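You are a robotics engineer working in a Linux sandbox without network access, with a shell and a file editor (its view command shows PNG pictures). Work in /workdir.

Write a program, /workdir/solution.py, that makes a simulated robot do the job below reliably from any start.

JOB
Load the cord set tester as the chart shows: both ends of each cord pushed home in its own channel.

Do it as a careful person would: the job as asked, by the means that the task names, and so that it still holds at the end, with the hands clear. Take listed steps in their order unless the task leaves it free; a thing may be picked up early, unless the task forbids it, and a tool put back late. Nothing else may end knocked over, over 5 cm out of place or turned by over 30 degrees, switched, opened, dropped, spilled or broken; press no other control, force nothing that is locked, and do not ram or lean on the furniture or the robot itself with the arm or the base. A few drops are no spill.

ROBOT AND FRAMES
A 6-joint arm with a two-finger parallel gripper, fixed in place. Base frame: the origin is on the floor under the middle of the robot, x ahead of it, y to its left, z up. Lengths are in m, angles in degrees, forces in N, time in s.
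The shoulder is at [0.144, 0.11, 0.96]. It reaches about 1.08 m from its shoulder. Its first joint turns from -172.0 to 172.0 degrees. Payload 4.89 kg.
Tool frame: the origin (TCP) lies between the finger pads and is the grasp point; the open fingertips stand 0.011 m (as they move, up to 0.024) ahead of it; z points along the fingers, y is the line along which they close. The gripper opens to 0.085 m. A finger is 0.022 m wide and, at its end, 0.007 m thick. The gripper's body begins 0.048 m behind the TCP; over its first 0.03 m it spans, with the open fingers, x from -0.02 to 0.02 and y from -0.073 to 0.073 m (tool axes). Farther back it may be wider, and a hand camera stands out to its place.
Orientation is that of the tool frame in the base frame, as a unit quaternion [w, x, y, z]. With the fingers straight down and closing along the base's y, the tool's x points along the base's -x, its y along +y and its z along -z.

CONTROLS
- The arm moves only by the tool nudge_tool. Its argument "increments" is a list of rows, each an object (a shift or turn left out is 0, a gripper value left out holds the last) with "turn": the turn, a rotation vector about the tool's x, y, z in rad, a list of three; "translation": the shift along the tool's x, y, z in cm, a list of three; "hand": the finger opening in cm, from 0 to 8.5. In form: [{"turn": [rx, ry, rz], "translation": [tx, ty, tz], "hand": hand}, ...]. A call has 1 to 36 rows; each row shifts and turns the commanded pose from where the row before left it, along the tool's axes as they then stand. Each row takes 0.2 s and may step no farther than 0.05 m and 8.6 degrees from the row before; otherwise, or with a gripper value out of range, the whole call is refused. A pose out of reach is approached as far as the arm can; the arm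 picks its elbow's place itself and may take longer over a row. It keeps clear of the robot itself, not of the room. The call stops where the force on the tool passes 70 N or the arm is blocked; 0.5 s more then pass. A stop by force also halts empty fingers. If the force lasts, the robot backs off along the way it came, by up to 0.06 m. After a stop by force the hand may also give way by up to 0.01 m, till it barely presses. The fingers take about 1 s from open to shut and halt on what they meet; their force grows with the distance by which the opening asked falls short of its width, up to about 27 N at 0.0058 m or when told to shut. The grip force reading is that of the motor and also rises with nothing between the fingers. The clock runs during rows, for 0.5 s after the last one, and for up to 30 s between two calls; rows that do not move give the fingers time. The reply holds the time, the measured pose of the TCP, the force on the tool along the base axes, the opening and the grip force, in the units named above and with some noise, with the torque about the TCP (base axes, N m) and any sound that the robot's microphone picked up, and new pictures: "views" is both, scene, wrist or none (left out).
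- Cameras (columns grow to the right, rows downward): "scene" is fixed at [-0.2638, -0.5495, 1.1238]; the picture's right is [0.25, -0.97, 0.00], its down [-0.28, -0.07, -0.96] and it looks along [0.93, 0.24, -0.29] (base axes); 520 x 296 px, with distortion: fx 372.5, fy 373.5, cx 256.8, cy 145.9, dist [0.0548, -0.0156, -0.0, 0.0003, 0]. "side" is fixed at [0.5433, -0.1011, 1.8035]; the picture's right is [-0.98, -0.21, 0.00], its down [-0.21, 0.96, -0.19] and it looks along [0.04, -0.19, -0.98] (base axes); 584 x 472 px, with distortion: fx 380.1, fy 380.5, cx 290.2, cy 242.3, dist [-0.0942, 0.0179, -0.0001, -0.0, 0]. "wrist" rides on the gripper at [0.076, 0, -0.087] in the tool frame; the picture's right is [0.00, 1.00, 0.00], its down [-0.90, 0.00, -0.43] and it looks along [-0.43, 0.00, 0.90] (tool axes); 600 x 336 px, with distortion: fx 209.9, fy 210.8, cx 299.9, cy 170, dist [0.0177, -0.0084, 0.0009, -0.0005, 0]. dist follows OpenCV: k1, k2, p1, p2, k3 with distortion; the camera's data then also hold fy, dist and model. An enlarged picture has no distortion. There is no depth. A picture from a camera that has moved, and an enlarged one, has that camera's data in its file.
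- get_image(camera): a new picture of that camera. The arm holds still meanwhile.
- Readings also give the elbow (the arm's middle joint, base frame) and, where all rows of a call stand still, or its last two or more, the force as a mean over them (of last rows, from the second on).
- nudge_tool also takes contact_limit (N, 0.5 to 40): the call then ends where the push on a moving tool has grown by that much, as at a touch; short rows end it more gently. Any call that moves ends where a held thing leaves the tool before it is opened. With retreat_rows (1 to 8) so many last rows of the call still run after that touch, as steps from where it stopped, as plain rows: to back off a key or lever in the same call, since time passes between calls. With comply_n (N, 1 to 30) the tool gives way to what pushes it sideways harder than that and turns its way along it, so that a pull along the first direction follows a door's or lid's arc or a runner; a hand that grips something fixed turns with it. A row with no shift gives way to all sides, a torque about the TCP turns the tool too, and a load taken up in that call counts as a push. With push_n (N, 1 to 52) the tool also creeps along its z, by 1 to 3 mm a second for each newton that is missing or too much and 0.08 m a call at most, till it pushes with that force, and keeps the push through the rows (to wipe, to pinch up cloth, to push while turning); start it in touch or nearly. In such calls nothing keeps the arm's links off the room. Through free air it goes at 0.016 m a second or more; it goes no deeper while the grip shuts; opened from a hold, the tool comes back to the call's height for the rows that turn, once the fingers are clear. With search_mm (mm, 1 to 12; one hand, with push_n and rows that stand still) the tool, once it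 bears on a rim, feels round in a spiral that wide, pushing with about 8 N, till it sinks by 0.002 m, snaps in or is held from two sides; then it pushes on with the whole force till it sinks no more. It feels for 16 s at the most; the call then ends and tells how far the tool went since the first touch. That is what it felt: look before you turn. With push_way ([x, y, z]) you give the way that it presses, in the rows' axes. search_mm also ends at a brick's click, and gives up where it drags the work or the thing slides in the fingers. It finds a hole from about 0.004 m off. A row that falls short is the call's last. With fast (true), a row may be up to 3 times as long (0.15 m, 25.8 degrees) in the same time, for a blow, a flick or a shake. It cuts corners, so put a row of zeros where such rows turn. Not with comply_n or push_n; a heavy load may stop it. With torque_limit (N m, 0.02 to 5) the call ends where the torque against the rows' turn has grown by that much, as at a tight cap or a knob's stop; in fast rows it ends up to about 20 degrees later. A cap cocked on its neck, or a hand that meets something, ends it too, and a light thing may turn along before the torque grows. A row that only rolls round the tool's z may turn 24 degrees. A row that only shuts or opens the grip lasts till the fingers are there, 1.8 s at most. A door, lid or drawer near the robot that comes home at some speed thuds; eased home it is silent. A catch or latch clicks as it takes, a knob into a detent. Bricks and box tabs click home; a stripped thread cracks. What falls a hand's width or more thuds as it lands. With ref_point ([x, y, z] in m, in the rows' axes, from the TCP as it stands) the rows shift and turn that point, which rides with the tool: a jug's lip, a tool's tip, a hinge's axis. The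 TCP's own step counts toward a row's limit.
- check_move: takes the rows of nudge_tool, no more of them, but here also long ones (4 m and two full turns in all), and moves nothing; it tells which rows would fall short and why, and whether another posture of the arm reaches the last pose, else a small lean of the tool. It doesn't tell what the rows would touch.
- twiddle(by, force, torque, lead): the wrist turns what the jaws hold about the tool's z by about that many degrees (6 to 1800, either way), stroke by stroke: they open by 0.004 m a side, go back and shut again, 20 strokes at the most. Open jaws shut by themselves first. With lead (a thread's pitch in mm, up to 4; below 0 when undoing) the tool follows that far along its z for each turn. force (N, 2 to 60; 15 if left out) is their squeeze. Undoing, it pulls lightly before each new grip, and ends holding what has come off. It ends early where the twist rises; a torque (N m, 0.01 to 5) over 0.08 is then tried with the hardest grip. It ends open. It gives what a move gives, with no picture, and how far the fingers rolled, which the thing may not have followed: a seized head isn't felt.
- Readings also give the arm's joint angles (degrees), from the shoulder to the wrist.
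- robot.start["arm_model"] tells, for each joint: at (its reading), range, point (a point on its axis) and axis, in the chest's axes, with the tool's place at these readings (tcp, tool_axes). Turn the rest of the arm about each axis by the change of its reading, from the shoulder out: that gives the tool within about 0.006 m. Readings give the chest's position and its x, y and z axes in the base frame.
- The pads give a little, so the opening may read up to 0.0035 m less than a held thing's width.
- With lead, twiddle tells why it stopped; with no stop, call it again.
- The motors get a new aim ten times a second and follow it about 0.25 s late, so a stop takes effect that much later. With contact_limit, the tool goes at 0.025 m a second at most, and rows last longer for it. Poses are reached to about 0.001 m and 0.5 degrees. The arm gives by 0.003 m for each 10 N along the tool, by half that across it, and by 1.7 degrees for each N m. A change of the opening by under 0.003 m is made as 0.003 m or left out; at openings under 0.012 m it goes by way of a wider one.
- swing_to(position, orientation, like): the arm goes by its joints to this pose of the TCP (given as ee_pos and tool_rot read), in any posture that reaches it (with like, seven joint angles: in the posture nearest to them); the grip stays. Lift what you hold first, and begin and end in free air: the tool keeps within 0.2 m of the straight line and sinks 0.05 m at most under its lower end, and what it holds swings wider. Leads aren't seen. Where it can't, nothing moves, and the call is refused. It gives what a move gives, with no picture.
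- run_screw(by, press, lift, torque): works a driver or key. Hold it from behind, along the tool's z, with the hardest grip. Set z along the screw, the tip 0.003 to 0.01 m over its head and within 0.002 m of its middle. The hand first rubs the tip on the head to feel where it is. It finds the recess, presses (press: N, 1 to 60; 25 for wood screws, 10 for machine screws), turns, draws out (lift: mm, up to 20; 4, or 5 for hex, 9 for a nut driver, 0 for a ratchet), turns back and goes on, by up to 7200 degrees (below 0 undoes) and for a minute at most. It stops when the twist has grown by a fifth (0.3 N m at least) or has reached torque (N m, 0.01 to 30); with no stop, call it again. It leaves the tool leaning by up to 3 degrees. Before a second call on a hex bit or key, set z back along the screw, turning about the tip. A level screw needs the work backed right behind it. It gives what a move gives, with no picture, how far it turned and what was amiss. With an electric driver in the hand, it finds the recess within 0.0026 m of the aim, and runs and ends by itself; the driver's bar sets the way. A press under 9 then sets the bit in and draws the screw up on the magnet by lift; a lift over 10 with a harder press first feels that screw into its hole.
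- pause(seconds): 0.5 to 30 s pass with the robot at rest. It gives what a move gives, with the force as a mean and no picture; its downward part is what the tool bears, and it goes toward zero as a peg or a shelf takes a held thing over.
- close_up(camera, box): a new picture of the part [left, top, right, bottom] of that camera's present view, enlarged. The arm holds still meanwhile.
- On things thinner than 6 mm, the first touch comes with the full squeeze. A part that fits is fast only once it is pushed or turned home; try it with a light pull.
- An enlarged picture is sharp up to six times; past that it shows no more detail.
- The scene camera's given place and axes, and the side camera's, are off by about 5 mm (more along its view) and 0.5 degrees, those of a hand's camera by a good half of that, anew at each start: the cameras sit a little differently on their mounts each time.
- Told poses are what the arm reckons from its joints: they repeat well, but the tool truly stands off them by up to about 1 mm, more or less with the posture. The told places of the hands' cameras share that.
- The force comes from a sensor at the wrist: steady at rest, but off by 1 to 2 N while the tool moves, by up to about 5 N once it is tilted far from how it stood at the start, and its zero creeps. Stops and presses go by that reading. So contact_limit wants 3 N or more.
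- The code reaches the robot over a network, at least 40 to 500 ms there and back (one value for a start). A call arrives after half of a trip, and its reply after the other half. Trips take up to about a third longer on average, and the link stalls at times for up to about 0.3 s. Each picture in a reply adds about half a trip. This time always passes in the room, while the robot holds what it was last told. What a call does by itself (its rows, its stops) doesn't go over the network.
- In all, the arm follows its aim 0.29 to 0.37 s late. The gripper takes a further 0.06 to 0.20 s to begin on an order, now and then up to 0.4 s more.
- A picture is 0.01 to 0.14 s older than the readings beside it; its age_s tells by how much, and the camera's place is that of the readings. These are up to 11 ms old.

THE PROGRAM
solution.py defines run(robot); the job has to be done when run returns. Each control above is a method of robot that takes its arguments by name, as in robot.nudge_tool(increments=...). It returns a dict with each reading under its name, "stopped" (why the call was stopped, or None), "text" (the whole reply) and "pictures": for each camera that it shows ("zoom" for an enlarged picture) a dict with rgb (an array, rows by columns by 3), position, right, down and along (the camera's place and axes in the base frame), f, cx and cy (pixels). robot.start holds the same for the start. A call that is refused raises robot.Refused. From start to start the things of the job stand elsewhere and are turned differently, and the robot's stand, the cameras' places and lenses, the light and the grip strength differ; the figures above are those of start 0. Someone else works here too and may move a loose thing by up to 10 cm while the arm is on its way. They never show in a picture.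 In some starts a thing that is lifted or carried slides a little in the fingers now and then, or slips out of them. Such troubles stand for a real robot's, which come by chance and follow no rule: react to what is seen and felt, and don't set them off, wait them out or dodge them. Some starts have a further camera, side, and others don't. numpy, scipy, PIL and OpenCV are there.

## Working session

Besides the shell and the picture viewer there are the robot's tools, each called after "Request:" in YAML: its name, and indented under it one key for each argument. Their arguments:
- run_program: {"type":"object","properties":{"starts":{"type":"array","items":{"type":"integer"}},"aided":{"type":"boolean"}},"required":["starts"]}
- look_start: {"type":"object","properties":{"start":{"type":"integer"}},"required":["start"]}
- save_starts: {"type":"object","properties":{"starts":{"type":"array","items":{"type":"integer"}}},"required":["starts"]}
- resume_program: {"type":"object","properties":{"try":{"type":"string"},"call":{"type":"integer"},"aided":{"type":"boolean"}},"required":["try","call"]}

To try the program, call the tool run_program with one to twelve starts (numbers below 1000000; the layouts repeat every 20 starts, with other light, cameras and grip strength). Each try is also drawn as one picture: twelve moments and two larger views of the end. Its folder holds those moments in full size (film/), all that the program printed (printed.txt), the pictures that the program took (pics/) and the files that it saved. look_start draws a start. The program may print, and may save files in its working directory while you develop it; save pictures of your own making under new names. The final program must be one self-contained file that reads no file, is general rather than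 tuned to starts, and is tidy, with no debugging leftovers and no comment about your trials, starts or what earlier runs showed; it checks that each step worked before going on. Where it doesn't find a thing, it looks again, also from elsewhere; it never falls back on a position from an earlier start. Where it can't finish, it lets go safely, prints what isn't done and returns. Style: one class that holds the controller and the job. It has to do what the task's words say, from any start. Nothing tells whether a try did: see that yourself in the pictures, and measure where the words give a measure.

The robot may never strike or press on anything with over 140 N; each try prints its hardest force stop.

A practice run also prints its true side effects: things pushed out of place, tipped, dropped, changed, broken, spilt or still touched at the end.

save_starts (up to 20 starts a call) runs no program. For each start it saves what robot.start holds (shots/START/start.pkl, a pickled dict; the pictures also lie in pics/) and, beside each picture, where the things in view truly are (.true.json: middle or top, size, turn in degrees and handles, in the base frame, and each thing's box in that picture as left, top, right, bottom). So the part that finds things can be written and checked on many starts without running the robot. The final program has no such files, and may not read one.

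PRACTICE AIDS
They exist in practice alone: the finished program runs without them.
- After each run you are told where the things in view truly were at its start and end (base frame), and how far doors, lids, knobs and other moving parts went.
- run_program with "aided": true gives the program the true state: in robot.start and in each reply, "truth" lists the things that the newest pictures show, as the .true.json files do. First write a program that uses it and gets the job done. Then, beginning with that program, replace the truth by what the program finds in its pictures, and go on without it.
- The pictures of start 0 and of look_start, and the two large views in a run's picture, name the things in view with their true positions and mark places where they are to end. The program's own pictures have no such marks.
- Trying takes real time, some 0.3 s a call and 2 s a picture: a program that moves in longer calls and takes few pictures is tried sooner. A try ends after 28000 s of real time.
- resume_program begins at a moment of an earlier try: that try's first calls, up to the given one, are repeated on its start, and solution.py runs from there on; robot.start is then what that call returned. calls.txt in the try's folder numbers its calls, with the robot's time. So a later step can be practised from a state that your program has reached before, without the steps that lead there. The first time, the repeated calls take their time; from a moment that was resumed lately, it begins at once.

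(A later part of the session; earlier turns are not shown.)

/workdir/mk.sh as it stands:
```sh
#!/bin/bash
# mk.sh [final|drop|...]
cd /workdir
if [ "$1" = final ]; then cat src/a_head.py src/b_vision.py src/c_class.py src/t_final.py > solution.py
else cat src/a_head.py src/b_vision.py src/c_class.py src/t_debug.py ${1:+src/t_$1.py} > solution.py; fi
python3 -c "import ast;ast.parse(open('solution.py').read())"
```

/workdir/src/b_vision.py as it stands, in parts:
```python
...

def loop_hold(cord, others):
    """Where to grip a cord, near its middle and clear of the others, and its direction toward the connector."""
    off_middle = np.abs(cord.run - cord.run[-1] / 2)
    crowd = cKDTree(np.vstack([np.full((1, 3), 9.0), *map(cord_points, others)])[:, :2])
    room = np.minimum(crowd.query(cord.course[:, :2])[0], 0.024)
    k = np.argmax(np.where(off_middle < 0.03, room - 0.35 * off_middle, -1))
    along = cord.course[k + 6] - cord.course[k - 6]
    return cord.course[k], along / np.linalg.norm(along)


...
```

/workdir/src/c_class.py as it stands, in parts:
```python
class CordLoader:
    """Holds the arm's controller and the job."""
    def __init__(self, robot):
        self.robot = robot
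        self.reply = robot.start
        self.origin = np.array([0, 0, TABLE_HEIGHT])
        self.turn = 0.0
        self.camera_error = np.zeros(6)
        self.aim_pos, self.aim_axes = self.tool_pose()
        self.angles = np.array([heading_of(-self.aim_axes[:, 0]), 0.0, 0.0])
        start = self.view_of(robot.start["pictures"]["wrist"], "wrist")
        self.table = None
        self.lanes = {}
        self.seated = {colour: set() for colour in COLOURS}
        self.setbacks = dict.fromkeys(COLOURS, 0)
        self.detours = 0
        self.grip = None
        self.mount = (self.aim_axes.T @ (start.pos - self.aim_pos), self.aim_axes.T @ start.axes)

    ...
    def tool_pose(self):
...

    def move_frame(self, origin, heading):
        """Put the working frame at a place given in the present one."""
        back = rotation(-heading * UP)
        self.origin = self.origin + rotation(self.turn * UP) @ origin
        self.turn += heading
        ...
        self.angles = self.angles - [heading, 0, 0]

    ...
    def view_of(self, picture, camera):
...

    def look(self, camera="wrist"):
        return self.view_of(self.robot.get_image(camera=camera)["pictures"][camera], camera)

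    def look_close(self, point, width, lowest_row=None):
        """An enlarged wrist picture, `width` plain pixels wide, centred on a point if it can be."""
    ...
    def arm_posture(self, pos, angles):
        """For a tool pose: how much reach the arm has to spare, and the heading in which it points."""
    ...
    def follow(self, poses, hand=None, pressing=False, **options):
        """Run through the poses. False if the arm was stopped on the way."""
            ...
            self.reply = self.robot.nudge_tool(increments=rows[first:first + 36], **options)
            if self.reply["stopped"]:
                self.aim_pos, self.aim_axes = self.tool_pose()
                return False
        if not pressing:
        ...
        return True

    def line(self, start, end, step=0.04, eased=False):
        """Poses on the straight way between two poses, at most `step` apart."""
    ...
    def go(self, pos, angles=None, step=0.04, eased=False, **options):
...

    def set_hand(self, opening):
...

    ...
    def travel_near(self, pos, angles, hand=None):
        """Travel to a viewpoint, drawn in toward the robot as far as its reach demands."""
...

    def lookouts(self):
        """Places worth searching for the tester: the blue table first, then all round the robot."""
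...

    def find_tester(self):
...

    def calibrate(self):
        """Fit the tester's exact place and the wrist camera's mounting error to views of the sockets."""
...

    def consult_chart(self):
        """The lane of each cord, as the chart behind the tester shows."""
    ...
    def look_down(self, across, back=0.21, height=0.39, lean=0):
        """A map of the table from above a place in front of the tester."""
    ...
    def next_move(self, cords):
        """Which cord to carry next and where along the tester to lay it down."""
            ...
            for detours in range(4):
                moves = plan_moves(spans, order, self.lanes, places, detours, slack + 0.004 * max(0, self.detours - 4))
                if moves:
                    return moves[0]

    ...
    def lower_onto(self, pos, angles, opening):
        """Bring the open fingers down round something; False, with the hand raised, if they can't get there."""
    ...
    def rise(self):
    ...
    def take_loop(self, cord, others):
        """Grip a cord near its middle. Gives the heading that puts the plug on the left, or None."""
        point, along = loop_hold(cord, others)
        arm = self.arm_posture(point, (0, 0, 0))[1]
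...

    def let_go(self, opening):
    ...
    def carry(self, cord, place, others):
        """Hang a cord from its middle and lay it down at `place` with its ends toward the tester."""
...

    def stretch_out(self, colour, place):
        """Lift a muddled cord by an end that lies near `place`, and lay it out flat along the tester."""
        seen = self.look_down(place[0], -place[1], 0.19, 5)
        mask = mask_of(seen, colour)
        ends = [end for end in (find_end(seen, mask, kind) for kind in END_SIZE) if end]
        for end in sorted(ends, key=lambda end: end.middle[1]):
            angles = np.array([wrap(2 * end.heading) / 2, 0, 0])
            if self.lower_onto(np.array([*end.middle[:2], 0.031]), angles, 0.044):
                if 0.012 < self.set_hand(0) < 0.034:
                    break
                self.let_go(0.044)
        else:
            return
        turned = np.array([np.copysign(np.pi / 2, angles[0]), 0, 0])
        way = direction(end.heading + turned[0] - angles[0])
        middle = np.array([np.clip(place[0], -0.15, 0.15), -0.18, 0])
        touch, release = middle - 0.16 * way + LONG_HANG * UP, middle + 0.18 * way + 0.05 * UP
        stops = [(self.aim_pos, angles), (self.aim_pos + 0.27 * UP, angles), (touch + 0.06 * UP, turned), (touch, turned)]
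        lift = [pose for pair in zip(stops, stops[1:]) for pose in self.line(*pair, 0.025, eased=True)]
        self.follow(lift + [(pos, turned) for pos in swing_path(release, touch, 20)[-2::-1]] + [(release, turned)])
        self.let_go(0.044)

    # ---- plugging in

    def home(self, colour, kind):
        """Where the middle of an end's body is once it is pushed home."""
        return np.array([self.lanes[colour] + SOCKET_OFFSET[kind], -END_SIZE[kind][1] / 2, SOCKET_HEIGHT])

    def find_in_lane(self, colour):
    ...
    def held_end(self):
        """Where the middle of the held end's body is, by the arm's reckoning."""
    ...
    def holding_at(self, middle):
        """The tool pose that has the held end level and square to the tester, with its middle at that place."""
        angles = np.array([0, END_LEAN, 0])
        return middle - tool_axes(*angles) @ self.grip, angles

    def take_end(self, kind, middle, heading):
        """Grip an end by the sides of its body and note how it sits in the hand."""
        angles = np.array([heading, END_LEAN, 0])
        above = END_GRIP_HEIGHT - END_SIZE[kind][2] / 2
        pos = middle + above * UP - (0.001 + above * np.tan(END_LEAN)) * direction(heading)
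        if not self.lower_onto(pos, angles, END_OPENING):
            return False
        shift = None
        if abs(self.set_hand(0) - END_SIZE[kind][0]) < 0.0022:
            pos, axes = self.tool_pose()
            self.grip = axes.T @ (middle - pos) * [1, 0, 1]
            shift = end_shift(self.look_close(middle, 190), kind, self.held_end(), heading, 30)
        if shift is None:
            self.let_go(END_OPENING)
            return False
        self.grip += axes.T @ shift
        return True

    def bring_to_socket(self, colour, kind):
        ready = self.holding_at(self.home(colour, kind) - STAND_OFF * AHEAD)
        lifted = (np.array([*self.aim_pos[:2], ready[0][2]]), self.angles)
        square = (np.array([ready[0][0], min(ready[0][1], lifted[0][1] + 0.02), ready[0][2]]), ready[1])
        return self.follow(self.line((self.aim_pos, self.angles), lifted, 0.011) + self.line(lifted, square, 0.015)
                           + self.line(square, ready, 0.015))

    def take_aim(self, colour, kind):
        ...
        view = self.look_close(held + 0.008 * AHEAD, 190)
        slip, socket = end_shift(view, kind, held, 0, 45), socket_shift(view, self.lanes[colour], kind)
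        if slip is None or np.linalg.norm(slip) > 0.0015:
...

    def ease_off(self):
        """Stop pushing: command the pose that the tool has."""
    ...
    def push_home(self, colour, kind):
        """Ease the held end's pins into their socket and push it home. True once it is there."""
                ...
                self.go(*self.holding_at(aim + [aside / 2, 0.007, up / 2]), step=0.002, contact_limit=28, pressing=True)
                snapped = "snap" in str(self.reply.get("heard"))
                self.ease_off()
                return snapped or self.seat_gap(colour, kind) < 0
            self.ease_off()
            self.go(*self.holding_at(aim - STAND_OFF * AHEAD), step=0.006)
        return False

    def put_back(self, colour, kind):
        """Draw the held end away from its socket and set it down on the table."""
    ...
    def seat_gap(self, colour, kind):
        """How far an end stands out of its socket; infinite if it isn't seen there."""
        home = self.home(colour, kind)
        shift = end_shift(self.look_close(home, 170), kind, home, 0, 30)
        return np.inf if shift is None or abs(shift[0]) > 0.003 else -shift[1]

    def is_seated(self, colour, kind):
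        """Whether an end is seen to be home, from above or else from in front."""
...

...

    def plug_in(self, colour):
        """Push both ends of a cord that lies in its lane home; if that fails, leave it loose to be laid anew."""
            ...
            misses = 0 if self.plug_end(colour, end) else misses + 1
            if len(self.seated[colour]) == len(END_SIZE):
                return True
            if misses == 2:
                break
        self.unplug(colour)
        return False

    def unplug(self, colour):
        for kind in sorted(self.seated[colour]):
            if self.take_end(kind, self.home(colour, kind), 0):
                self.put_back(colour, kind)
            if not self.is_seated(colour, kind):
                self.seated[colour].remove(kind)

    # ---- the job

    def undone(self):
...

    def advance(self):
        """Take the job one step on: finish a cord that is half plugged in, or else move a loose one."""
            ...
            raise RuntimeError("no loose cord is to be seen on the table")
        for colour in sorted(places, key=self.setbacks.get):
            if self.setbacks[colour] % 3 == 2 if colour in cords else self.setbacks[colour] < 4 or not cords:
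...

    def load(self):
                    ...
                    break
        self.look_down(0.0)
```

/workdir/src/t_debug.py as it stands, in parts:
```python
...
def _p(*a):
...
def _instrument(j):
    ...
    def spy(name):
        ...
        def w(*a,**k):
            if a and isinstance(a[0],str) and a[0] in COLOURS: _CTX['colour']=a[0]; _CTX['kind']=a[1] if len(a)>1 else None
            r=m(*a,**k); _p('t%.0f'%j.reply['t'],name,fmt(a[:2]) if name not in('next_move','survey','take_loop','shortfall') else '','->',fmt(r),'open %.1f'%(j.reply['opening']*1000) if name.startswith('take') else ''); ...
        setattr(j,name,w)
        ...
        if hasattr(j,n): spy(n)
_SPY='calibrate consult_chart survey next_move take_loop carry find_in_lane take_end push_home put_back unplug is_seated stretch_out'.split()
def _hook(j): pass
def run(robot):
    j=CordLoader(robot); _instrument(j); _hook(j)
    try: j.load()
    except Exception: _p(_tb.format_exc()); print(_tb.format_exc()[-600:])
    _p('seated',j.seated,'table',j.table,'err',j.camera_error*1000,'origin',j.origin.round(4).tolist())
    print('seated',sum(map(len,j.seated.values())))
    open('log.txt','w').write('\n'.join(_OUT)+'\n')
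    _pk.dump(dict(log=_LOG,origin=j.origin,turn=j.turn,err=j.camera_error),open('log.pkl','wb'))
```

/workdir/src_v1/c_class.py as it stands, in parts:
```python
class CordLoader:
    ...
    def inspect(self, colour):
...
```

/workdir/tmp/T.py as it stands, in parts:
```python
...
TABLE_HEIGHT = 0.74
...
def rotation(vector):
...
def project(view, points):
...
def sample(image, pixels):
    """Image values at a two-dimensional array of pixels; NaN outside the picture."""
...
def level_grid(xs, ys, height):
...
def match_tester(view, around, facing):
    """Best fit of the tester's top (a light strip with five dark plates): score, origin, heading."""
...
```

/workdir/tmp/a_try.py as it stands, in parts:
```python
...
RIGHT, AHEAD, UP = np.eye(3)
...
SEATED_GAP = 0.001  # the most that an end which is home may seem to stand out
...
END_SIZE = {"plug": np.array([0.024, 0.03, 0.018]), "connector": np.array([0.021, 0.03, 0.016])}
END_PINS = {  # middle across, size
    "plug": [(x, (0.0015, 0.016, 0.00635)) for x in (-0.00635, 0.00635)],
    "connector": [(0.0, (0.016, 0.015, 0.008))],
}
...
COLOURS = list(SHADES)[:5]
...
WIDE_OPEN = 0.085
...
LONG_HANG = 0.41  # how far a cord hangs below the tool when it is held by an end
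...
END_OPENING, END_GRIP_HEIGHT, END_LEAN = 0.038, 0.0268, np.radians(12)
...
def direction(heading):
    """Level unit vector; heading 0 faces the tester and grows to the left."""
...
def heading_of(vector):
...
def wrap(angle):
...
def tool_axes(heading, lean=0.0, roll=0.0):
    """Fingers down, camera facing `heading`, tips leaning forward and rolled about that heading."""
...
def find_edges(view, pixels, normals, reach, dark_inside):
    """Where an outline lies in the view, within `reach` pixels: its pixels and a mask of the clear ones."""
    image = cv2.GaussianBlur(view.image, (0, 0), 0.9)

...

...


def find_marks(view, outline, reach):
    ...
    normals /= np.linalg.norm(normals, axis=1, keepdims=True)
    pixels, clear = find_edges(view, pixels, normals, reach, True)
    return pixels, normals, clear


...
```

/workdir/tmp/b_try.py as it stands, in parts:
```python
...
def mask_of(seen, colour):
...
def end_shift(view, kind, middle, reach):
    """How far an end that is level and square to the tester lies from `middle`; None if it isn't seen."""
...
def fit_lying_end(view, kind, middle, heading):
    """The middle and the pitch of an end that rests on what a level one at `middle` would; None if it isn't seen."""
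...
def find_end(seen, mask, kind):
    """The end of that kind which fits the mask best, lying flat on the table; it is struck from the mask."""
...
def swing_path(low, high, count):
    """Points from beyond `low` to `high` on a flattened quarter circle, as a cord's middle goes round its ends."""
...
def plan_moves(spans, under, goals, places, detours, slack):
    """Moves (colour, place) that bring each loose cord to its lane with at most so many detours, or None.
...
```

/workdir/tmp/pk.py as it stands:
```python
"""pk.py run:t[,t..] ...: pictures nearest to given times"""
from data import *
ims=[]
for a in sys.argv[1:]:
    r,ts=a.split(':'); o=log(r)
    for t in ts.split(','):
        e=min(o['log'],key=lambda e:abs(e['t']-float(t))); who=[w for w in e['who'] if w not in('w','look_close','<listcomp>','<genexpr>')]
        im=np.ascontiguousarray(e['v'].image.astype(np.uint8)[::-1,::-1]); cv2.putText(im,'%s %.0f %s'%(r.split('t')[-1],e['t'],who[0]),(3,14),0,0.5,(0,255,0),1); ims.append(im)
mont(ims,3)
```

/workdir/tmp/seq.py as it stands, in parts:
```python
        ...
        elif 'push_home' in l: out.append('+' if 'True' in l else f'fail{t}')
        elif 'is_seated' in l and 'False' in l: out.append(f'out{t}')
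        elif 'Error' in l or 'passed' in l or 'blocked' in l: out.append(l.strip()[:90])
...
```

```bash
cd /workdir && cp tmp/a_try.py src/a_head.py && cp tmp/b_try.py src/b_vision.py && python3 - <<'E'
p='src/a_head.py'; s=open(p).read()
s=s.replace("(0.0015, 0.016, 0.00635)","(0.0015, 0.0145, 0.00635)").replace("(0.016, 0.015, 0.008)","(0.016, 0.0135, 0.008)")
s=s.replace("its pixels and a mask of the clear ones.\"\"\"\n    image","its pixels, a mask of the clear ones, a score.\"\"\"\n    image")
s=s.replace("pixels, clear = find_edges(view, pixels, normals, reach, True)","pixels, clear, _ = find_edges(view, pixels, normals, reach, True)")
open(p,'w').write(s)

p='src/c_class.py'; s=open(p).read()
s=s.replace('''        self.aim_pos, self.aim_axes = self.tool_pose()
        self.angles = np.array([heading_of(-self.aim_axes[:, 0]), 0.0, 0.0])
''','''        self.adopt_pose()
''')
s=s.replace('''    def move_frame(self''','''    def adopt_pose(self):
        """Take the pose that the tool has for the commanded one."""
        self.aim_pos, self.aim_axes = self.tool_pose()
        heading, roll, lean = Rotation.from_matrix(self.aim_axes @ tool_axes(0).T).as_euler("ZYX")
        arm = self.arm_posture(self.aim_pos, (heading, lean, roll))[1]
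        self.angles = np.array([arm + wrap(heading - arm), lean, roll])

    def move_frame(self''')
s=s.replace('''            if self.reply["stopped"]:
                self.aim_pos, self.aim_axes = self.tool_pose()
''','''            if self.reply["stopped"]:
                self.adopt_pose()
''')
s=s.replace('''        self.setbacks = dict.fromkeys(COLOURS, 0)
        self.detours = 0
        self.grip = None
''','''        self.parked = set()  # cords set aside since one was last laid in its lane
        self.lays = dict.fromkeys(COLOURS, 0)  # how often each was laid in its lane
        self.fumbles = dict.fromkeys(COLOURS, 0)  # how often in a row each could not be carried
        self.stretched = None  # the cord that the last step stretched out
        self.grip, self.level_lean = None, END_LEAN  # a held end's middle in the tool's axes, and the lean that levels it
''')
s=s.replace('''                moves = plan_moves(spans, order, self.lanes, places, detours, slack + 0.004 * max(0, self.detours - 4))
                if moves:
''','''                moves = plan_moves(spans, order, self.lanes, places, detours, slack)
                if moves and (moves[0] in self.lanes.items() or moves[0][0] not in self.parked):
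''')
a=s.index("    def stretch_out("); b=s.index("    # ---- plugging in")
s=s[:a]+'''    def stretch_out(self, colour, place):
        """Lift a muddled cord by an end that lies near `place`, and lay it out flat along the tester."""
        seen = self.look_down(place[0], -place[1], 0.19, 5)
        mask = mask_of(seen, colour)
        ends = [end for end in (find_end(seen, mask, kind) for kind in END_SIZE) if end]
        for end in sorted(ends, key=lambda end: end.middle[1]):
            angles = np.array([wrap(2 * end.heading) / 2, 0, 0])
            if self.lower_onto(np.array([*end.middle[:2], 0.028]), angles, 0.044):
                if 0.012 < self.set_hand(0) < 0.034:
                    break
                self.let_go(0.044)
        else:
            return
        to_left = sum((other.middle - end.middle) @ direction(end.heading + np.pi / 2) for other in ends)
        way = np.copysign(1, to_left) * RIGHT  # the cord's own bend then bows it away from the tester
        reversed_by = end.heading - angles[0]
        level = np.array([wrap(heading_of(way) - reversed_by), 0, 0])
        raised = level + [0, np.radians(40) * np.cos(reversed_by), 0]
        middle = np.array([np.clip(place[0], -0.15, 0.15), -0.18, 0])
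        touch, release = middle - 0.15 * way + LONG_HANG * UP, middle + 0.17 * way + 0.045 * UP
        stops = [(self.aim_pos, angles), (self.aim_pos + 0.27 * UP, [angles[0], *raised[1:]]),
                 (touch + 0.06 * UP, raised), (touch, raised)]
        lift = [pose for pair in zip(stops, stops[1:]) for pose in self.line(*pair, 0.025, eased=True)]
        down = zip([*swing_path(release, touch, 20)[-2::-1], release], np.linspace(raised, level, 20))
        self.follow([*lift, *down])
        self.let_go(0.044)

'''+s[b:]
s=s.replace("angles = np.array([0, END_LEAN, 0])\n        return middle","angles = np.array([0, self.level_lean, 0])\n        return middle")
a=s.index("    def take_end("); b=s.index("    def bring_to_socket(")
s=s[:a]+'''    def take_end(self, kind, middle, heading):
        """Grip an end by the sides of its body."""
        above = END_GRIP_HEIGHT - END_SIZE[kind][2] / 2
        pos = middle + above * UP - (0.001 + above * np.tan(END_LEAN)) * direction(heading)
        if not self.lower_onto(pos, np.array([heading, END_LEAN, 0]), END_OPENING):
            return False
        if abs(self.set_hand(0) - END_SIZE[kind][0]) > 0.0022:
            self.let_go(END_OPENING)
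            return False
        pos, axes = self.tool_pose()
        self.grip, self.level_lean = axes.T @ (middle - pos) * [1, 0, 1], END_LEAN
        return True

    def gauge_grip(self, end):
        """See how the end just gripped sits in the fingers; False, with it let go, if that can't be made out."""
        fit = fit_lying_end(self.look_close(end.middle, 190), end.kind, self.held_end(), end.heading)
        if fit is None:
            self.let_go(END_OPENING)
            return False
        pos, axes = self.tool_pose()
        self.grip, self.level_lean = axes.T @ (fit[0] - pos), END_LEAN - fit[1]
        return True

'''+s[b:]
s=s.replace("end_shift(view, kind, held, 0, 45)","end_shift(view, kind, held, 45)").replace("kind, home, 0, 30)","kind, home, 45)")
s=s.replace('''        self.aim_pos, self.aim_axes = self.tool_pose()
        self.follow([(self.aim_pos, self.angles)])
''','''        self.aim_pos, self.aim_axes = self.tool_pose()
        self.follow([(self.aim_pos, self.angles)])
''')
s=s.replace('''                snapped = "snap" in str(self.reply.get("heard"))
                self.ease_off()
                return snapped or self.seat_gap(colour, kind) < 0
''','''                snapped = "snap" in str(self.reply.get("heard"))
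                all_the_way = self.held_end()[1] > aim[1] - 0.002
                self.ease_off()
                return snapped or all_the_way and self.seat_gap(colour, kind) < 0
''')
a=s.index("    def is_seated("); b=s.index("    def plug_in(")
s=s[:a]+'''    def inspect(self, colour, kind):
        """Look at a socket from above, and if need be from in front, and note whether its end is home.

        Gives how far the end stands out.
        """
        gap = np.inf
        for back, lean in ((0.035, 0), (0.07, 20)):
            if gap > SEATED_GAP:
                self.travel_near(self.home(colour, kind) + [0, -back, 0.09], np.radians([0, lean, 0]), WIDE_OPEN)
                gap = min(gap, self.seat_gap(colour, kind))
        self.seated[colour] = self.seated[colour] - {kind} if gap > SEATED_GAP else self.seated[colour] | {kind}
        return gap

    def plug_end(self, colour, end):
        """Take an end, push it home and see that it stays there; else put it back. False if it couldn't be taken."""
        if not (self.take_end(end.kind, end.middle, end.heading) and self.gauge_grip(end)):
            return False
        if self.bring_to_socket(colour, end.kind) and self.push_home(colour, end.kind):
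            self.set_hand(END_OPENING)
            if self.seat_gap(colour, end.kind) < SEATED_GAP:
                self.seated[colour].add(end.kind)
            else:
                self.inspect(colour, end.kind)
            self.rise()
        else:
            self.put_back(colour, end.kind)
        return True

'''+s[b:]
a=s.index("    def unplug("); b=s.index("    # ---- the job")
s=s[:a]+'''    def unplug(self, colour):
        """Draw out whichever ends of a cord are in their sockets, be it only part way."""
        for kind in END_SIZE:
            gap = self.inspect(colour, kind)
            if gap < np.inf and self.take_end(kind, self.home(colour, kind) - max(gap, 0) * AHEAD, 0):
                self.put_back(colour, kind)
                self.inspect(colour, kind)

'''+s[b:]
s=s.replace('''            if len(self.seated[colour]) == len(END_SIZE):
                return True
''','''            if len(self.seated[colour]) == len(END_SIZE):
                return
''').replace('''        self.unplug(colour)
        return False
''','''        self.unplug(colour)
''')
a=s.index("        for colour in sorted(places, key=self.setbacks.get)"); b=s.index("        self.look_down(0.0)")
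s=s[:a]+'''        muddled = [colour for colour in places if colour not in cords or self.fumbles[colour] > 1]
        if muddled and not (self.stretched and cords):
            self.stretched = min(muddled, key=lambda colour: colour == self.stretched)
            self.fumbles[self.stretched] = 0
            self.stretch_out(self.stretched, places[self.stretched])
        else:
            self.stretched = None
            self.move_cord(*self.next_move(cords), cords)

    def move_cord(self, colour, place, cords):
        """Carry a cord to a place, and plug it in if that is its lane; one that is laid anew goes a little aside."""
        in_lane = place == self.lanes[colour]
        aside = (0, 0.025, -0.025)[self.lays[colour] % 3] if in_lane else 0
        if not self.carry(cords[colour], place + aside, [cord for cord in cords.values() if cord.colour != colour]):
            self.fumbles[colour] += 1
            return
        self.fumbles[colour] = 0
        self.parked.add(colour)
        if in_lane:
            self.parked.clear()
            self.lays[colour] += 1
            self.plug_in(colour)

    def load(self):
        self.find_tester()
        self.lanes = self.consult_chart()
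        for _ in range(40):
            self.advance()
            if not self.undone():
                for colour, kind in itertools.product(self.lanes, END_SIZE):
                    self.inspect(colour, kind)
                if not self.undone():
                    break
'''+s[b:]
open(p,'w').write(s)
p='src/t_debug.py'; s=open(p).read()
s=s.replace("unplug is_seated stretch_out","unplug inspect stretch_out gauge_grip")
s=s.replace("if name.startswith('take') else '')","if name.startswith('take') else 'pitch %.1f grip %s'%(np.degrees(END_LEAN-j.level_lean),j.grip*1000) if name=='gauge_grip' else '')")
open(p,'w').write(s)
p='tmp/seq.py'; s=open(p).read()
s=s.replace("elif 'is_seated' in l and 'False' in l: out.append(f'out{t}')","""elif 'gauge_grip' in l:
            p=float(re.search(r'pitch (\\S+)',l).group(1))
            if 'False' in l: out.append(f'nofit{t}')
            elif abs(p)>2: out.append(f'p{p:.0f}')
        elif 'unplug [' in l: out.append(f'unplug{t}')""")
open(p,'w').write(s)
E
./mk.sh drop; python3 -m pyflakes solution.py 2>&1 | head; grep -A12 "push_home \['white', 'plug'\] -> False" -B8 runs/013_start20/log.txt | cut -c1-120 | head -12
```

```text
python3.13: No module named pyflakes
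t374 find_in_lane ['white'] -> plug [-289.9  -96.5    9. ] 8° s0.93 
       end_shift take_end [-0.1  0.6]
t380 take_end ['plug', array([-289.9,  -96.5,    9. ])] -> True open 23.9
       end_shift take_aim [ 0.2 -0.3]
       socket_shift take_aim [0.2 0.3]
     t385 stop:  heard: None F [-0.4 -3.5 -1.5] open 0.0239 y -12.1
     t388 stop: in row 9: the force on the tool changed by as much a heard: None F [-1.1  0.4  0.2] open 0.0239 y -2.3
       end_shift seat_gap [ 0.2 -4.2]
t389 push_home ['white', 'plug'] -> False 
t397 put_back ['white', 'plug'] -> None 
t398 find_in_lane ['white'] -> plug [-278.1  -73.5    9. ] -6° s0.94 
       end_shift take_end [0.1 0.9]
```

Request:
run_program:
  starts: [20,23,27,31]

```text
start 20: the program ran to its end; ended at 650 s after 363 calls; force stops 0; side effects: none; picture: runs/015_start20/film.png
truly, at the start (base frame, m): white cord middle [0.51, -0.268, 0.744]; white plug middle [0.612, -0.317, 0.749], turned -124.0 degrees; white connector middle [0.572, -0.362, 0.748], turned -132.0 degrees; orange cord middle [0.454, -0.36, 0.744]; orange plug middle [0.533, -0.44, 0.749], turned -149.0 degrees; orange connector middle [0.481, -0.469, 0.748], turned -157.0 degrees; black cord middle [0.647, -0.02, 0.742]; black plug middle [0.755, -0.054, 0.749], turned -115.0 degrees; black connector middle [0.722, -0.105, 0.748], turned -123.0 degrees; red cord middle [0.303, -0.486, 0.744]; red plug middle [0.409, -0.524, 0.749], turned -116.0 degrees; red connector middle [0.374, -0.573, 0.748], turned -124.0 degrees; yellow cord middle [0.663, -0.182, 0.744]; yellow plug middle [0.745, -0.261, 0.749], turned -150.0 degrees; yellow connector middle [0.693, -0.291, 0.748], turned -158.0 degrees
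truly, at the end (base frame, m): white cord middle [0.786, -0.128, 0.761]; white plug middle [0.877, -0.187, 0.78], turned -135.0 degrees; white connector middle [0.837, -0.226, 0.78], turned -135.0 degrees; orange cord middle [0.69, -0.223, 0.761]; orange plug middle [0.788, -0.275, 0.78], turned -135.0 degrees; orange connector middle [0.749, -0.314, 0.78], turned -135.0 degrees; black cord middle [0.61, -0.304, 0.761]; black plug middle [0.7, -0.363, 0.78], turned -135.0 degrees; black connector middle [0.66, -0.403, 0.78], turned -135.0 degrees; red cord middle [0.522, -0.392, 0.761]; red plug middle [0.612, -0.452, 0.78], turned -135.0 degrees; red connector middle [0.572, -0.491, 0.78], turned -135.0 degrees; yellow cord middle [0.423, -0.49, 0.761]; yellow plug middle [0.523, -0.54, 0.78], turned -135.0 degrees; yellow connector middle [0.483, -0.579, 0.78], turned -135.0 degrees
seated 10

start 23: the program ran to its end; ended at 750 s after 390 calls; force stops 0; side effects: none; picture: runs/015_start23/film.png
truly, at the start (base frame, m): white cord middle [0.455, -0.219, 0.744]; white plug middle [0.568, -0.224, 0.749], turned -101.0 degrees; white connector middle [0.549, -0.281, 0.748], turned -109.0 degrees; orange cord middle [0.355, -0.275, 0.744]; orange plug middle [0.455, -0.326, 0.749], turned -131.0 degrees; orange connector middle [0.415, -0.37, 0.748], turned -139.0 degrees; black cord middle [0.615, 0.017, 0.744]; black plug middle [0.728, 0.008, 0.749], turned -102.0 degrees; black connector middle [0.706, -0.049, 0.748], turned -110.0 degrees; red cord middle [0.233, -0.479, 0.744]; red plug middle [0.344, -0.498, 0.749], turned -106.0 degrees; red connector middle [0.319, -0.552, 0.748], turned -114.0 degrees; yellow cord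 middle [0.573, -0.073, 0.744]; yellow plug middle [0.676, -0.119, 0.749], turned -131.0 degrees; yellow connector middle [0.638, -0.165, 0.748], turned -139.0 degrees; loading chart middle [0.844, -0.524, 0.873], turned -133.0 degrees
truly, at the end (base frame, m): white cord middle [0.715, -0.057, 0.76]; white plug middle [0.806, -0.116, 0.78], turned -135.0 degrees; white connector middle [0.766, -0.155, 0.78], turned -135.0 degrees; orange cord middle [0.617, -0.154, 0.768]; orange plug middle [0.718, -0.204, 0.78], turned -135.0 degrees; orange connector middle [0.678, -0.243, 0.78], turned -135.0 degrees; black cord middle [0.539, -0.233, 0.76]; black plug middle [0.629, -0.293, 0.78], turned -135.0 degrees; black connector middle [0.59, -0.332, 0.78], turned -135.0 degrees; red cord middle [0.452, -0.321, 0.76]; red plug middle [0.541, -0.381, 0.78], turned -135.0 degrees; red connector middle [0.501, -0.42, 0.78], turned -135.0 degrees; yellow cord middle [0.353, -0.419, 0.761]; yellow plug middle [0.453, -0.469, 0.78], turned -135.0 degrees; yellow connector middle [0.413, -0.509, 0.78], turned -135.0 degrees
seated 10

start 27: the program ran to its end; ended at 760 s after 369 calls; force stops 0; side effects: none; picture: runs/015_start27/film.png
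truly, at the start (base frame, m): white cord middle [0.532, -0.261, 0.745]; white plug middle [0.632, -0.314, 0.749], turned -127.0 degrees; white connector middle [0.59, -0.359, 0.748], turned -134.0 degrees; orange cord middle [0.39, -0.361, 0.744]; orange plug middle [0.496, -0.401, 0.749], turned -125.0 degrees; orange connector middle [0.461, -0.45, 0.748], turned -133.0 degrees; black cord middle [0.715, -0.116, 0.744]; black plug middle [0.813, -0.173, 0.749], turned -127.0 degrees; black connector middle [0.769, -0.215, 0.748], turned -135.0 degrees; red cord middle [0.327, -0.501, 0.744]; red plug middle [0.439, -0.516, 0.749], turned -104.0 degrees; red connector middle [0.415, -0.571, 0.748], turned -112.0 degrees; yellow cord middle [0.609, -0.24, 0.744]; yellow plug middle [0.722, -0.241, 0.749], turned -107.0 degrees; yellow connector middle [0.706, -0.299, 0.748], turned -115.0 degrees
truly, at the end (base frame, m): white cord middle [0.75, -0.163, 0.766]; white plug middle [0.842, -0.222, 0.78], turned -135.0 degrees; white connector middle [0.802, -0.261, 0.78], turned -135.0 degrees; orange cord middle [0.655, -0.257, 0.761]; orange plug middle [0.753, -0.31, 0.78], turned -135.0 degrees; orange connector middle [0.713, -0.35, 0.78], turned -135.0 degrees; black cord middle [0.575, -0.339, 0.761]; black plug middle [0.665, -0.399, 0.78], turned -135.0 degrees; black connector middle [0.625, -0.438, 0.78], turned -135.0 degrees; red cord middle [0.487, -0.427, 0.76]; red plug middle [0.576, -0.487, 0.78], turned -135.0 degrees; red connector middle [0.536, -0.526, 0.78], turned -135.0 degrees; yellow cord middle [0.388, -0.525, 0.761]; yellow plug middle [0.488, -0.575, 0.78], turned -135.0 degrees; yellow connector middle [0.448, -0.615, 0.78], turned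 -135.0 degrees
seated 10

start 31: the program ran to its end; ended at 786 s after 384 calls; force stops 0; side effects: none; picture: runs/015_start31/film.png
truly, at the start (base frame, m): white cord middle [0.472, -0.227, 0.744]; white plug middle [0.584, -0.255, 0.749], turned -112.0 degrees; white connector middle [0.548, -0.307, 0.749], turned -121.0 degrees; orange cord middle [0.444, -0.281, 0.745]; orange plug middle [0.527, -0.356, 0.749], turned -146.0 degrees; orange connector middle [0.48, -0.391, 0.748], turned -155.0 degrees; black cord middle [0.74, 0.051, 0.744]; black plug middle [0.804, -0.042, 0.749], turned -153.0 degrees; black connector middle [0.747, -0.062, 0.748], turned -161.0 degrees; red cord middle [0.313, -0.37, 0.744]; red plug middle [0.386, -0.456, 0.749], turned -146.0 degrees; red connector middle [0.331, -0.481, 0.748], turned -154.0 degrees; yellow cord middle [0.571, -0.101, 0.744]; yellow plug middle [0.678, -0.136, 0.749], turned -125.0 degrees; yellow connector middle [0.645, -0.186, 0.748], turned -133.0 degrees
truly, at the end (base frame, m): white cord middle [0.75, -0.092, 0.762]; white plug middle [0.841, -0.151, 0.78], turned -135.0 degrees; white connector middle [0.802, -0.19, 0.78], turned -135.0 degrees; orange cord middle [0.656, -0.187, 0.761]; orange plug middle [0.753, -0.24, 0.78], turned -135.0 degrees; orange connector middle [0.713, -0.279, 0.78], turned -135.0 degrees; black cord middle [0.574, -0.268, 0.761]; black plug middle [0.665, -0.328, 0.78], turned -135.0 degrees; black connector middle [0.625, -0.367, 0.78], turned -135.0 degrees; red cord middle [0.487, -0.356, 0.761]; red plug middle [0.576, -0.416, 0.78], turned -135.0 degrees; red connector middle [0.536, -0.456, 0.78], turned -135.0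 degrees; yellow cord middle [0.388, -0.454, 0.761]; yellow plug middle [0.488, -0.505, 0.78], turned -135.0 degrees; yellow connector middle [0.448, -0.544, 0.78], turned -135.0 degrees
seated 10
```

```bash
cd /workdir; python3 tmp/seq.py 015 | cut -c1-1200
```

```text
015_start20 | 34:w-0.36 DROP | 72:o0.443 | 109:r0.125 DROP | 184:STRETCH-r | 192:r0.125 + + | 281:y0.25 DROP | 312:y0.25 + + | 396:b0.0 + + | 478:w-0.25 + + | 556:o-0.12 + +
015_start23 | 35:w-0.43 DROP | 72:b0.0 + + | 160:w-0.48 | 201:o-0.32 DROP | 237:r0.125 + + | 322:o-0.32 DROP | 383:STRETCH-o | 392:y0.25 noloop | 416:y0.25 noloop | 471:STRETCH-y | 479:y0.25 p-10 + + | 568:w-0.25 + + | 654:o-0.12 + +
015_start27 | 42:w-0.40 DROP | 86:o0.42 | 130:r0.125 DROP | 166:r0.125 DROP | 242:STRETCH-r | 251:r0.125 + + | 343:y0.25 fail393 + + | 461:o-0.12 + + | 561:b0.0 + + | 655:w-0.25 + +
015_start31 | 39:w0.424 DROP | 121:STRETCH-w | 131:w0.424 | 178:o-0.02 DROP | 257:STRETCH-o | 267:o-0.02 DROP | 303:r0.125 + + | 394:y0.25 + + | 490:o-0.12 + + | 582:b0.0 + + | 676:w-0.25 + +
```

```bash
cd /workdir && grep -B9 "push_home.*False" runs/015_start27/log.txt | cut -c1-130 | sed 's/\s\+/ /g'; awk '/^t39[0-9]|^t4[0-4]/' runs/015_start23/log.txt | cut -c1-100; grep -h gauge_grip runs/015*/log.txt | sed 's/.*\[.\(plug\|connector\).*pitch/\1/' | awk '{a[$1]=a[$1]" "$2} END{for(k in a)print k,a[k]}'; cd tmp; python3 pk.py 015_start23:390,397,412,421,440,475
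```

```text
t343 survey -> [['white', 'orange', 'black', 'yellow'], ['white', 'orange', 'black', 'yellow']] 
t343 next_move -> ['yellow', 0.25] 
t358 take_loop -> 1.5708 open 4.2
t378 carry ['yellow', 0.25] -> True 
t382 find_in_lane ['yellow'] -> plug [217.6 -91.1 9. ] -4° s0.89 
t390 take_end ['plug', array([217.6, -91.1, 9. ])] -> True open 23.9
t390 gauge_grip ['plug [217.6 -91.1 9. ] -4° s0.89'] -> True pitch -0.5 grip [-1.8 0.2 18.7]
 end_shift take_aim [ 0. -3.]
 socket_shift take_aim [-0.1 1. ]
t393 push_home ['yellow', 'plug'] -> False 
t392 survey  -> [['white', 'orange', 'yellow'], ['white', 'orange', 'yellow']] 
t392 next_move  -> ['yellow', 0.25] 
t407 take_loop  -> None open 23.7
t407 carry ['yellow', 0.25] -> False 
t416 survey  -> [['white', 'orange', 'yellow'], ['white', 'orange', 'yellow']] 
t416 next_move  -> ['yellow', 0.25] 
t431 take_loop  -> None open 23.9
t431 carry ['yellow', 0.25] -> False 
t441 survey  -> [['white', 'orange', 'yellow'], ['white', 'orange', 'yellow']] 
connector  0.0 0.5 0.0 0.5 0.5 -0.5 0.0 0.5 0.5 0.5 0.0 0.0 0.5 -0.5 0.5 0.0 0.0 0.0 0.0 0.5
plug  0.0 0.5 -0.5 0.0 0.0 0.5 0.0 -10.0 0.5 -0.5 0.0 -0.5 -0.5 0.0 0.0 0.0 -0.5 0.0 -0.5 0.0 -0.5
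```

View /workdir/tmp/show.png

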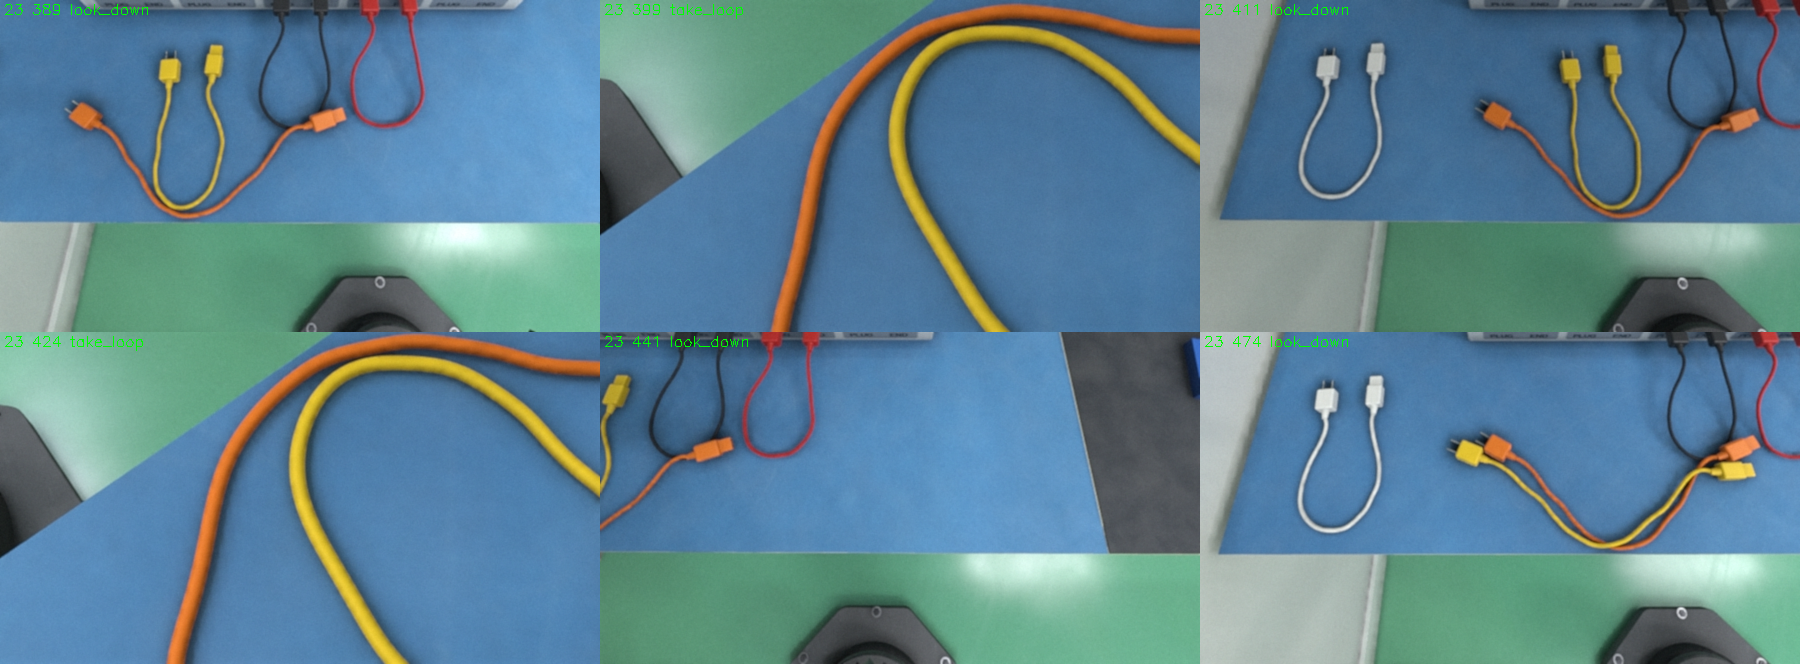

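```bash
cd /workdir && python3 - <<'E'
p='src/b_vision.py'; s=open(p).read()
s=s.replace('''def loop_hold(cord, others):
    """Where to grip a cord, near its middle and clear of the others, and its direction toward the connector."""''','''def loop_hold(cord, others, leeway):
    """Where to grip a cord, within `leeway` of its middle and clear of the others, and its way to the connector."""''')
s=s.replace("np.where(off_middle < 0.03, room - 0.35 * off_middle, -1)","np.where(off_middle < leeway, room - 0.01 * off_middle / leeway, -1)")
open(p,'w').write(s)
p='src/c_class.py'; s=open(p).read()
s=s.replace("point, along = loop_hold(cord, others)","point, along = loop_hold(cord, others, 0.055 if self.fumbles[cord.colour] else 0.03)")
a=s.index("    def lookouts("); b=s.index("    def calibrate(")
s=s[:a]+'''    def blue_table(self):
        """The middle of the blue table as the scene camera shows it, or else the place below the hand."""
        view = self.view_of(self.robot.start["pictures"]["scene"], "scene")
        grid = level_grid(np.arange(-1.3, 1.3, 0.01), np.arange(-1.3, 1.3, 0.01), 0.0)
        colour = np.nan_to_num(sample(view.image, project(view, grid)))
        blue = (colour[..., 2] > 1.45 * colour[..., 0]) & (colour[..., 2] > colour[..., 1])
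        blue &= np.linalg.norm(grid, axis=2) < 1.2
        return grid[blue].mean(0) if blue.sum() > 300 else self.aim_pos * [1, 1, 0]

    def find_tester(self):
        """Look for the tester on the blue table and then to either side of it, and make its frame the working one."""
        for swing in np.radians([0, 20, -20, 45, -45]):
            self.move_frame(rotation(-self.turn * UP) @ (TABLE_HEIGHT * UP - self.origin), -self.turn)
            target = rotation(swing * UP) @ self.blue_table()
            facing = self.angles[0] + wrap(heading_of(target) - self.angles[0])
            for _ in range(3):
                self.travel_near(target - 0.10 * direction(facing) + 0.38 * UP, (facing, np.radians(25), 0), WIDE_OPEN)
                score, target, facing = match_tester(self.look(), target, facing)
                if score > 0.75:
                    self.move_frame(target, facing)
                    if self.calibrate():
                        return
                    target, facing = np.zeros(3), 0.0
                if score < 0.45:
                    break
        raise RuntimeError("the tester was not found")

'''+s[b:]
s=s.replace('''    def look(self, camera="wrist"):
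        return self.view_of(self.robot.get_image(camera=camera)["pictures"][camera], camera)
''','''    def look(self):
        return self.view_of(self.robot.get_image(camera="wrist")["pictures"]["wrist"], "wrist")
''')
a=s.index("    def load(")
s=s[:a]+'''    def work(self):
        if not self.lanes:
            self.find_tester()
            self.lanes = self.consult_chart()
        for _ in range(40):
            if not self.undone():
                for colour, kind in itertools.product(self.lanes, END_SIZE):
                    self.inspect(colour, kind)
                if not self.undone():
                    return
            self.advance()

    def stand_clear(self):
        """Set down whatever the hand holds, let go and raise the hand."""
        self.adopt_pose()
        if self.lanes and self.reply["grasp_force"] > 10:
            self.go(np.array([self.aim_pos[0], -0.2, 0.045]), step=0.01, contact_limit=20)
        self.let_go(END_OPENING)
        self.rise()

    def load(self):
        """Do the job. After any trouble, let go and take it up again, twice at most; then tell what isn't done."""
        for _ in range(3):
            try:
                self.work()
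                break
            except Exception as trouble:
                print(f"Interrupted: {trouble}")
            finally:
                self.stand_clear()
        print("Not plugged in: " + ", ".join(self.undone()) if self.undone() else "All cords are plugged in.")
'''
open(p,'w').write(s)
open('src/t_final.py','w').write('''

def run(robot):
    CordLoader(robot).load()
''')
p='src/t_debug.py'; s=open(p).read()
s=s.replace("def _hook(j): pass\n","""def _hook(j): pass
def _guard(j):
    w=j.work
    def work():
        try: w()
        except Exception: _p(_tb.format_exc()); raise
    j.work=work
""").replace("_hook(j)\n    try","_hook(j); _guard(j)\n    try").replace("    print('seated',sum(map(len,j.seated.values())))\n","")
open(p,'w').write(s)
E
./mk.sh; cat > tmp/chk.py <<'E'
"""chk.py prefix: count the ends that the program believed in and list oddities"""
E
python3 -c "import sys;sys.path.insert(0,'.');import solution"; awk 'length>120{print FILENAME": "FNR": "length}' src/[abc]_*.py
```

```text
src/c_class.py: 20: 122
```

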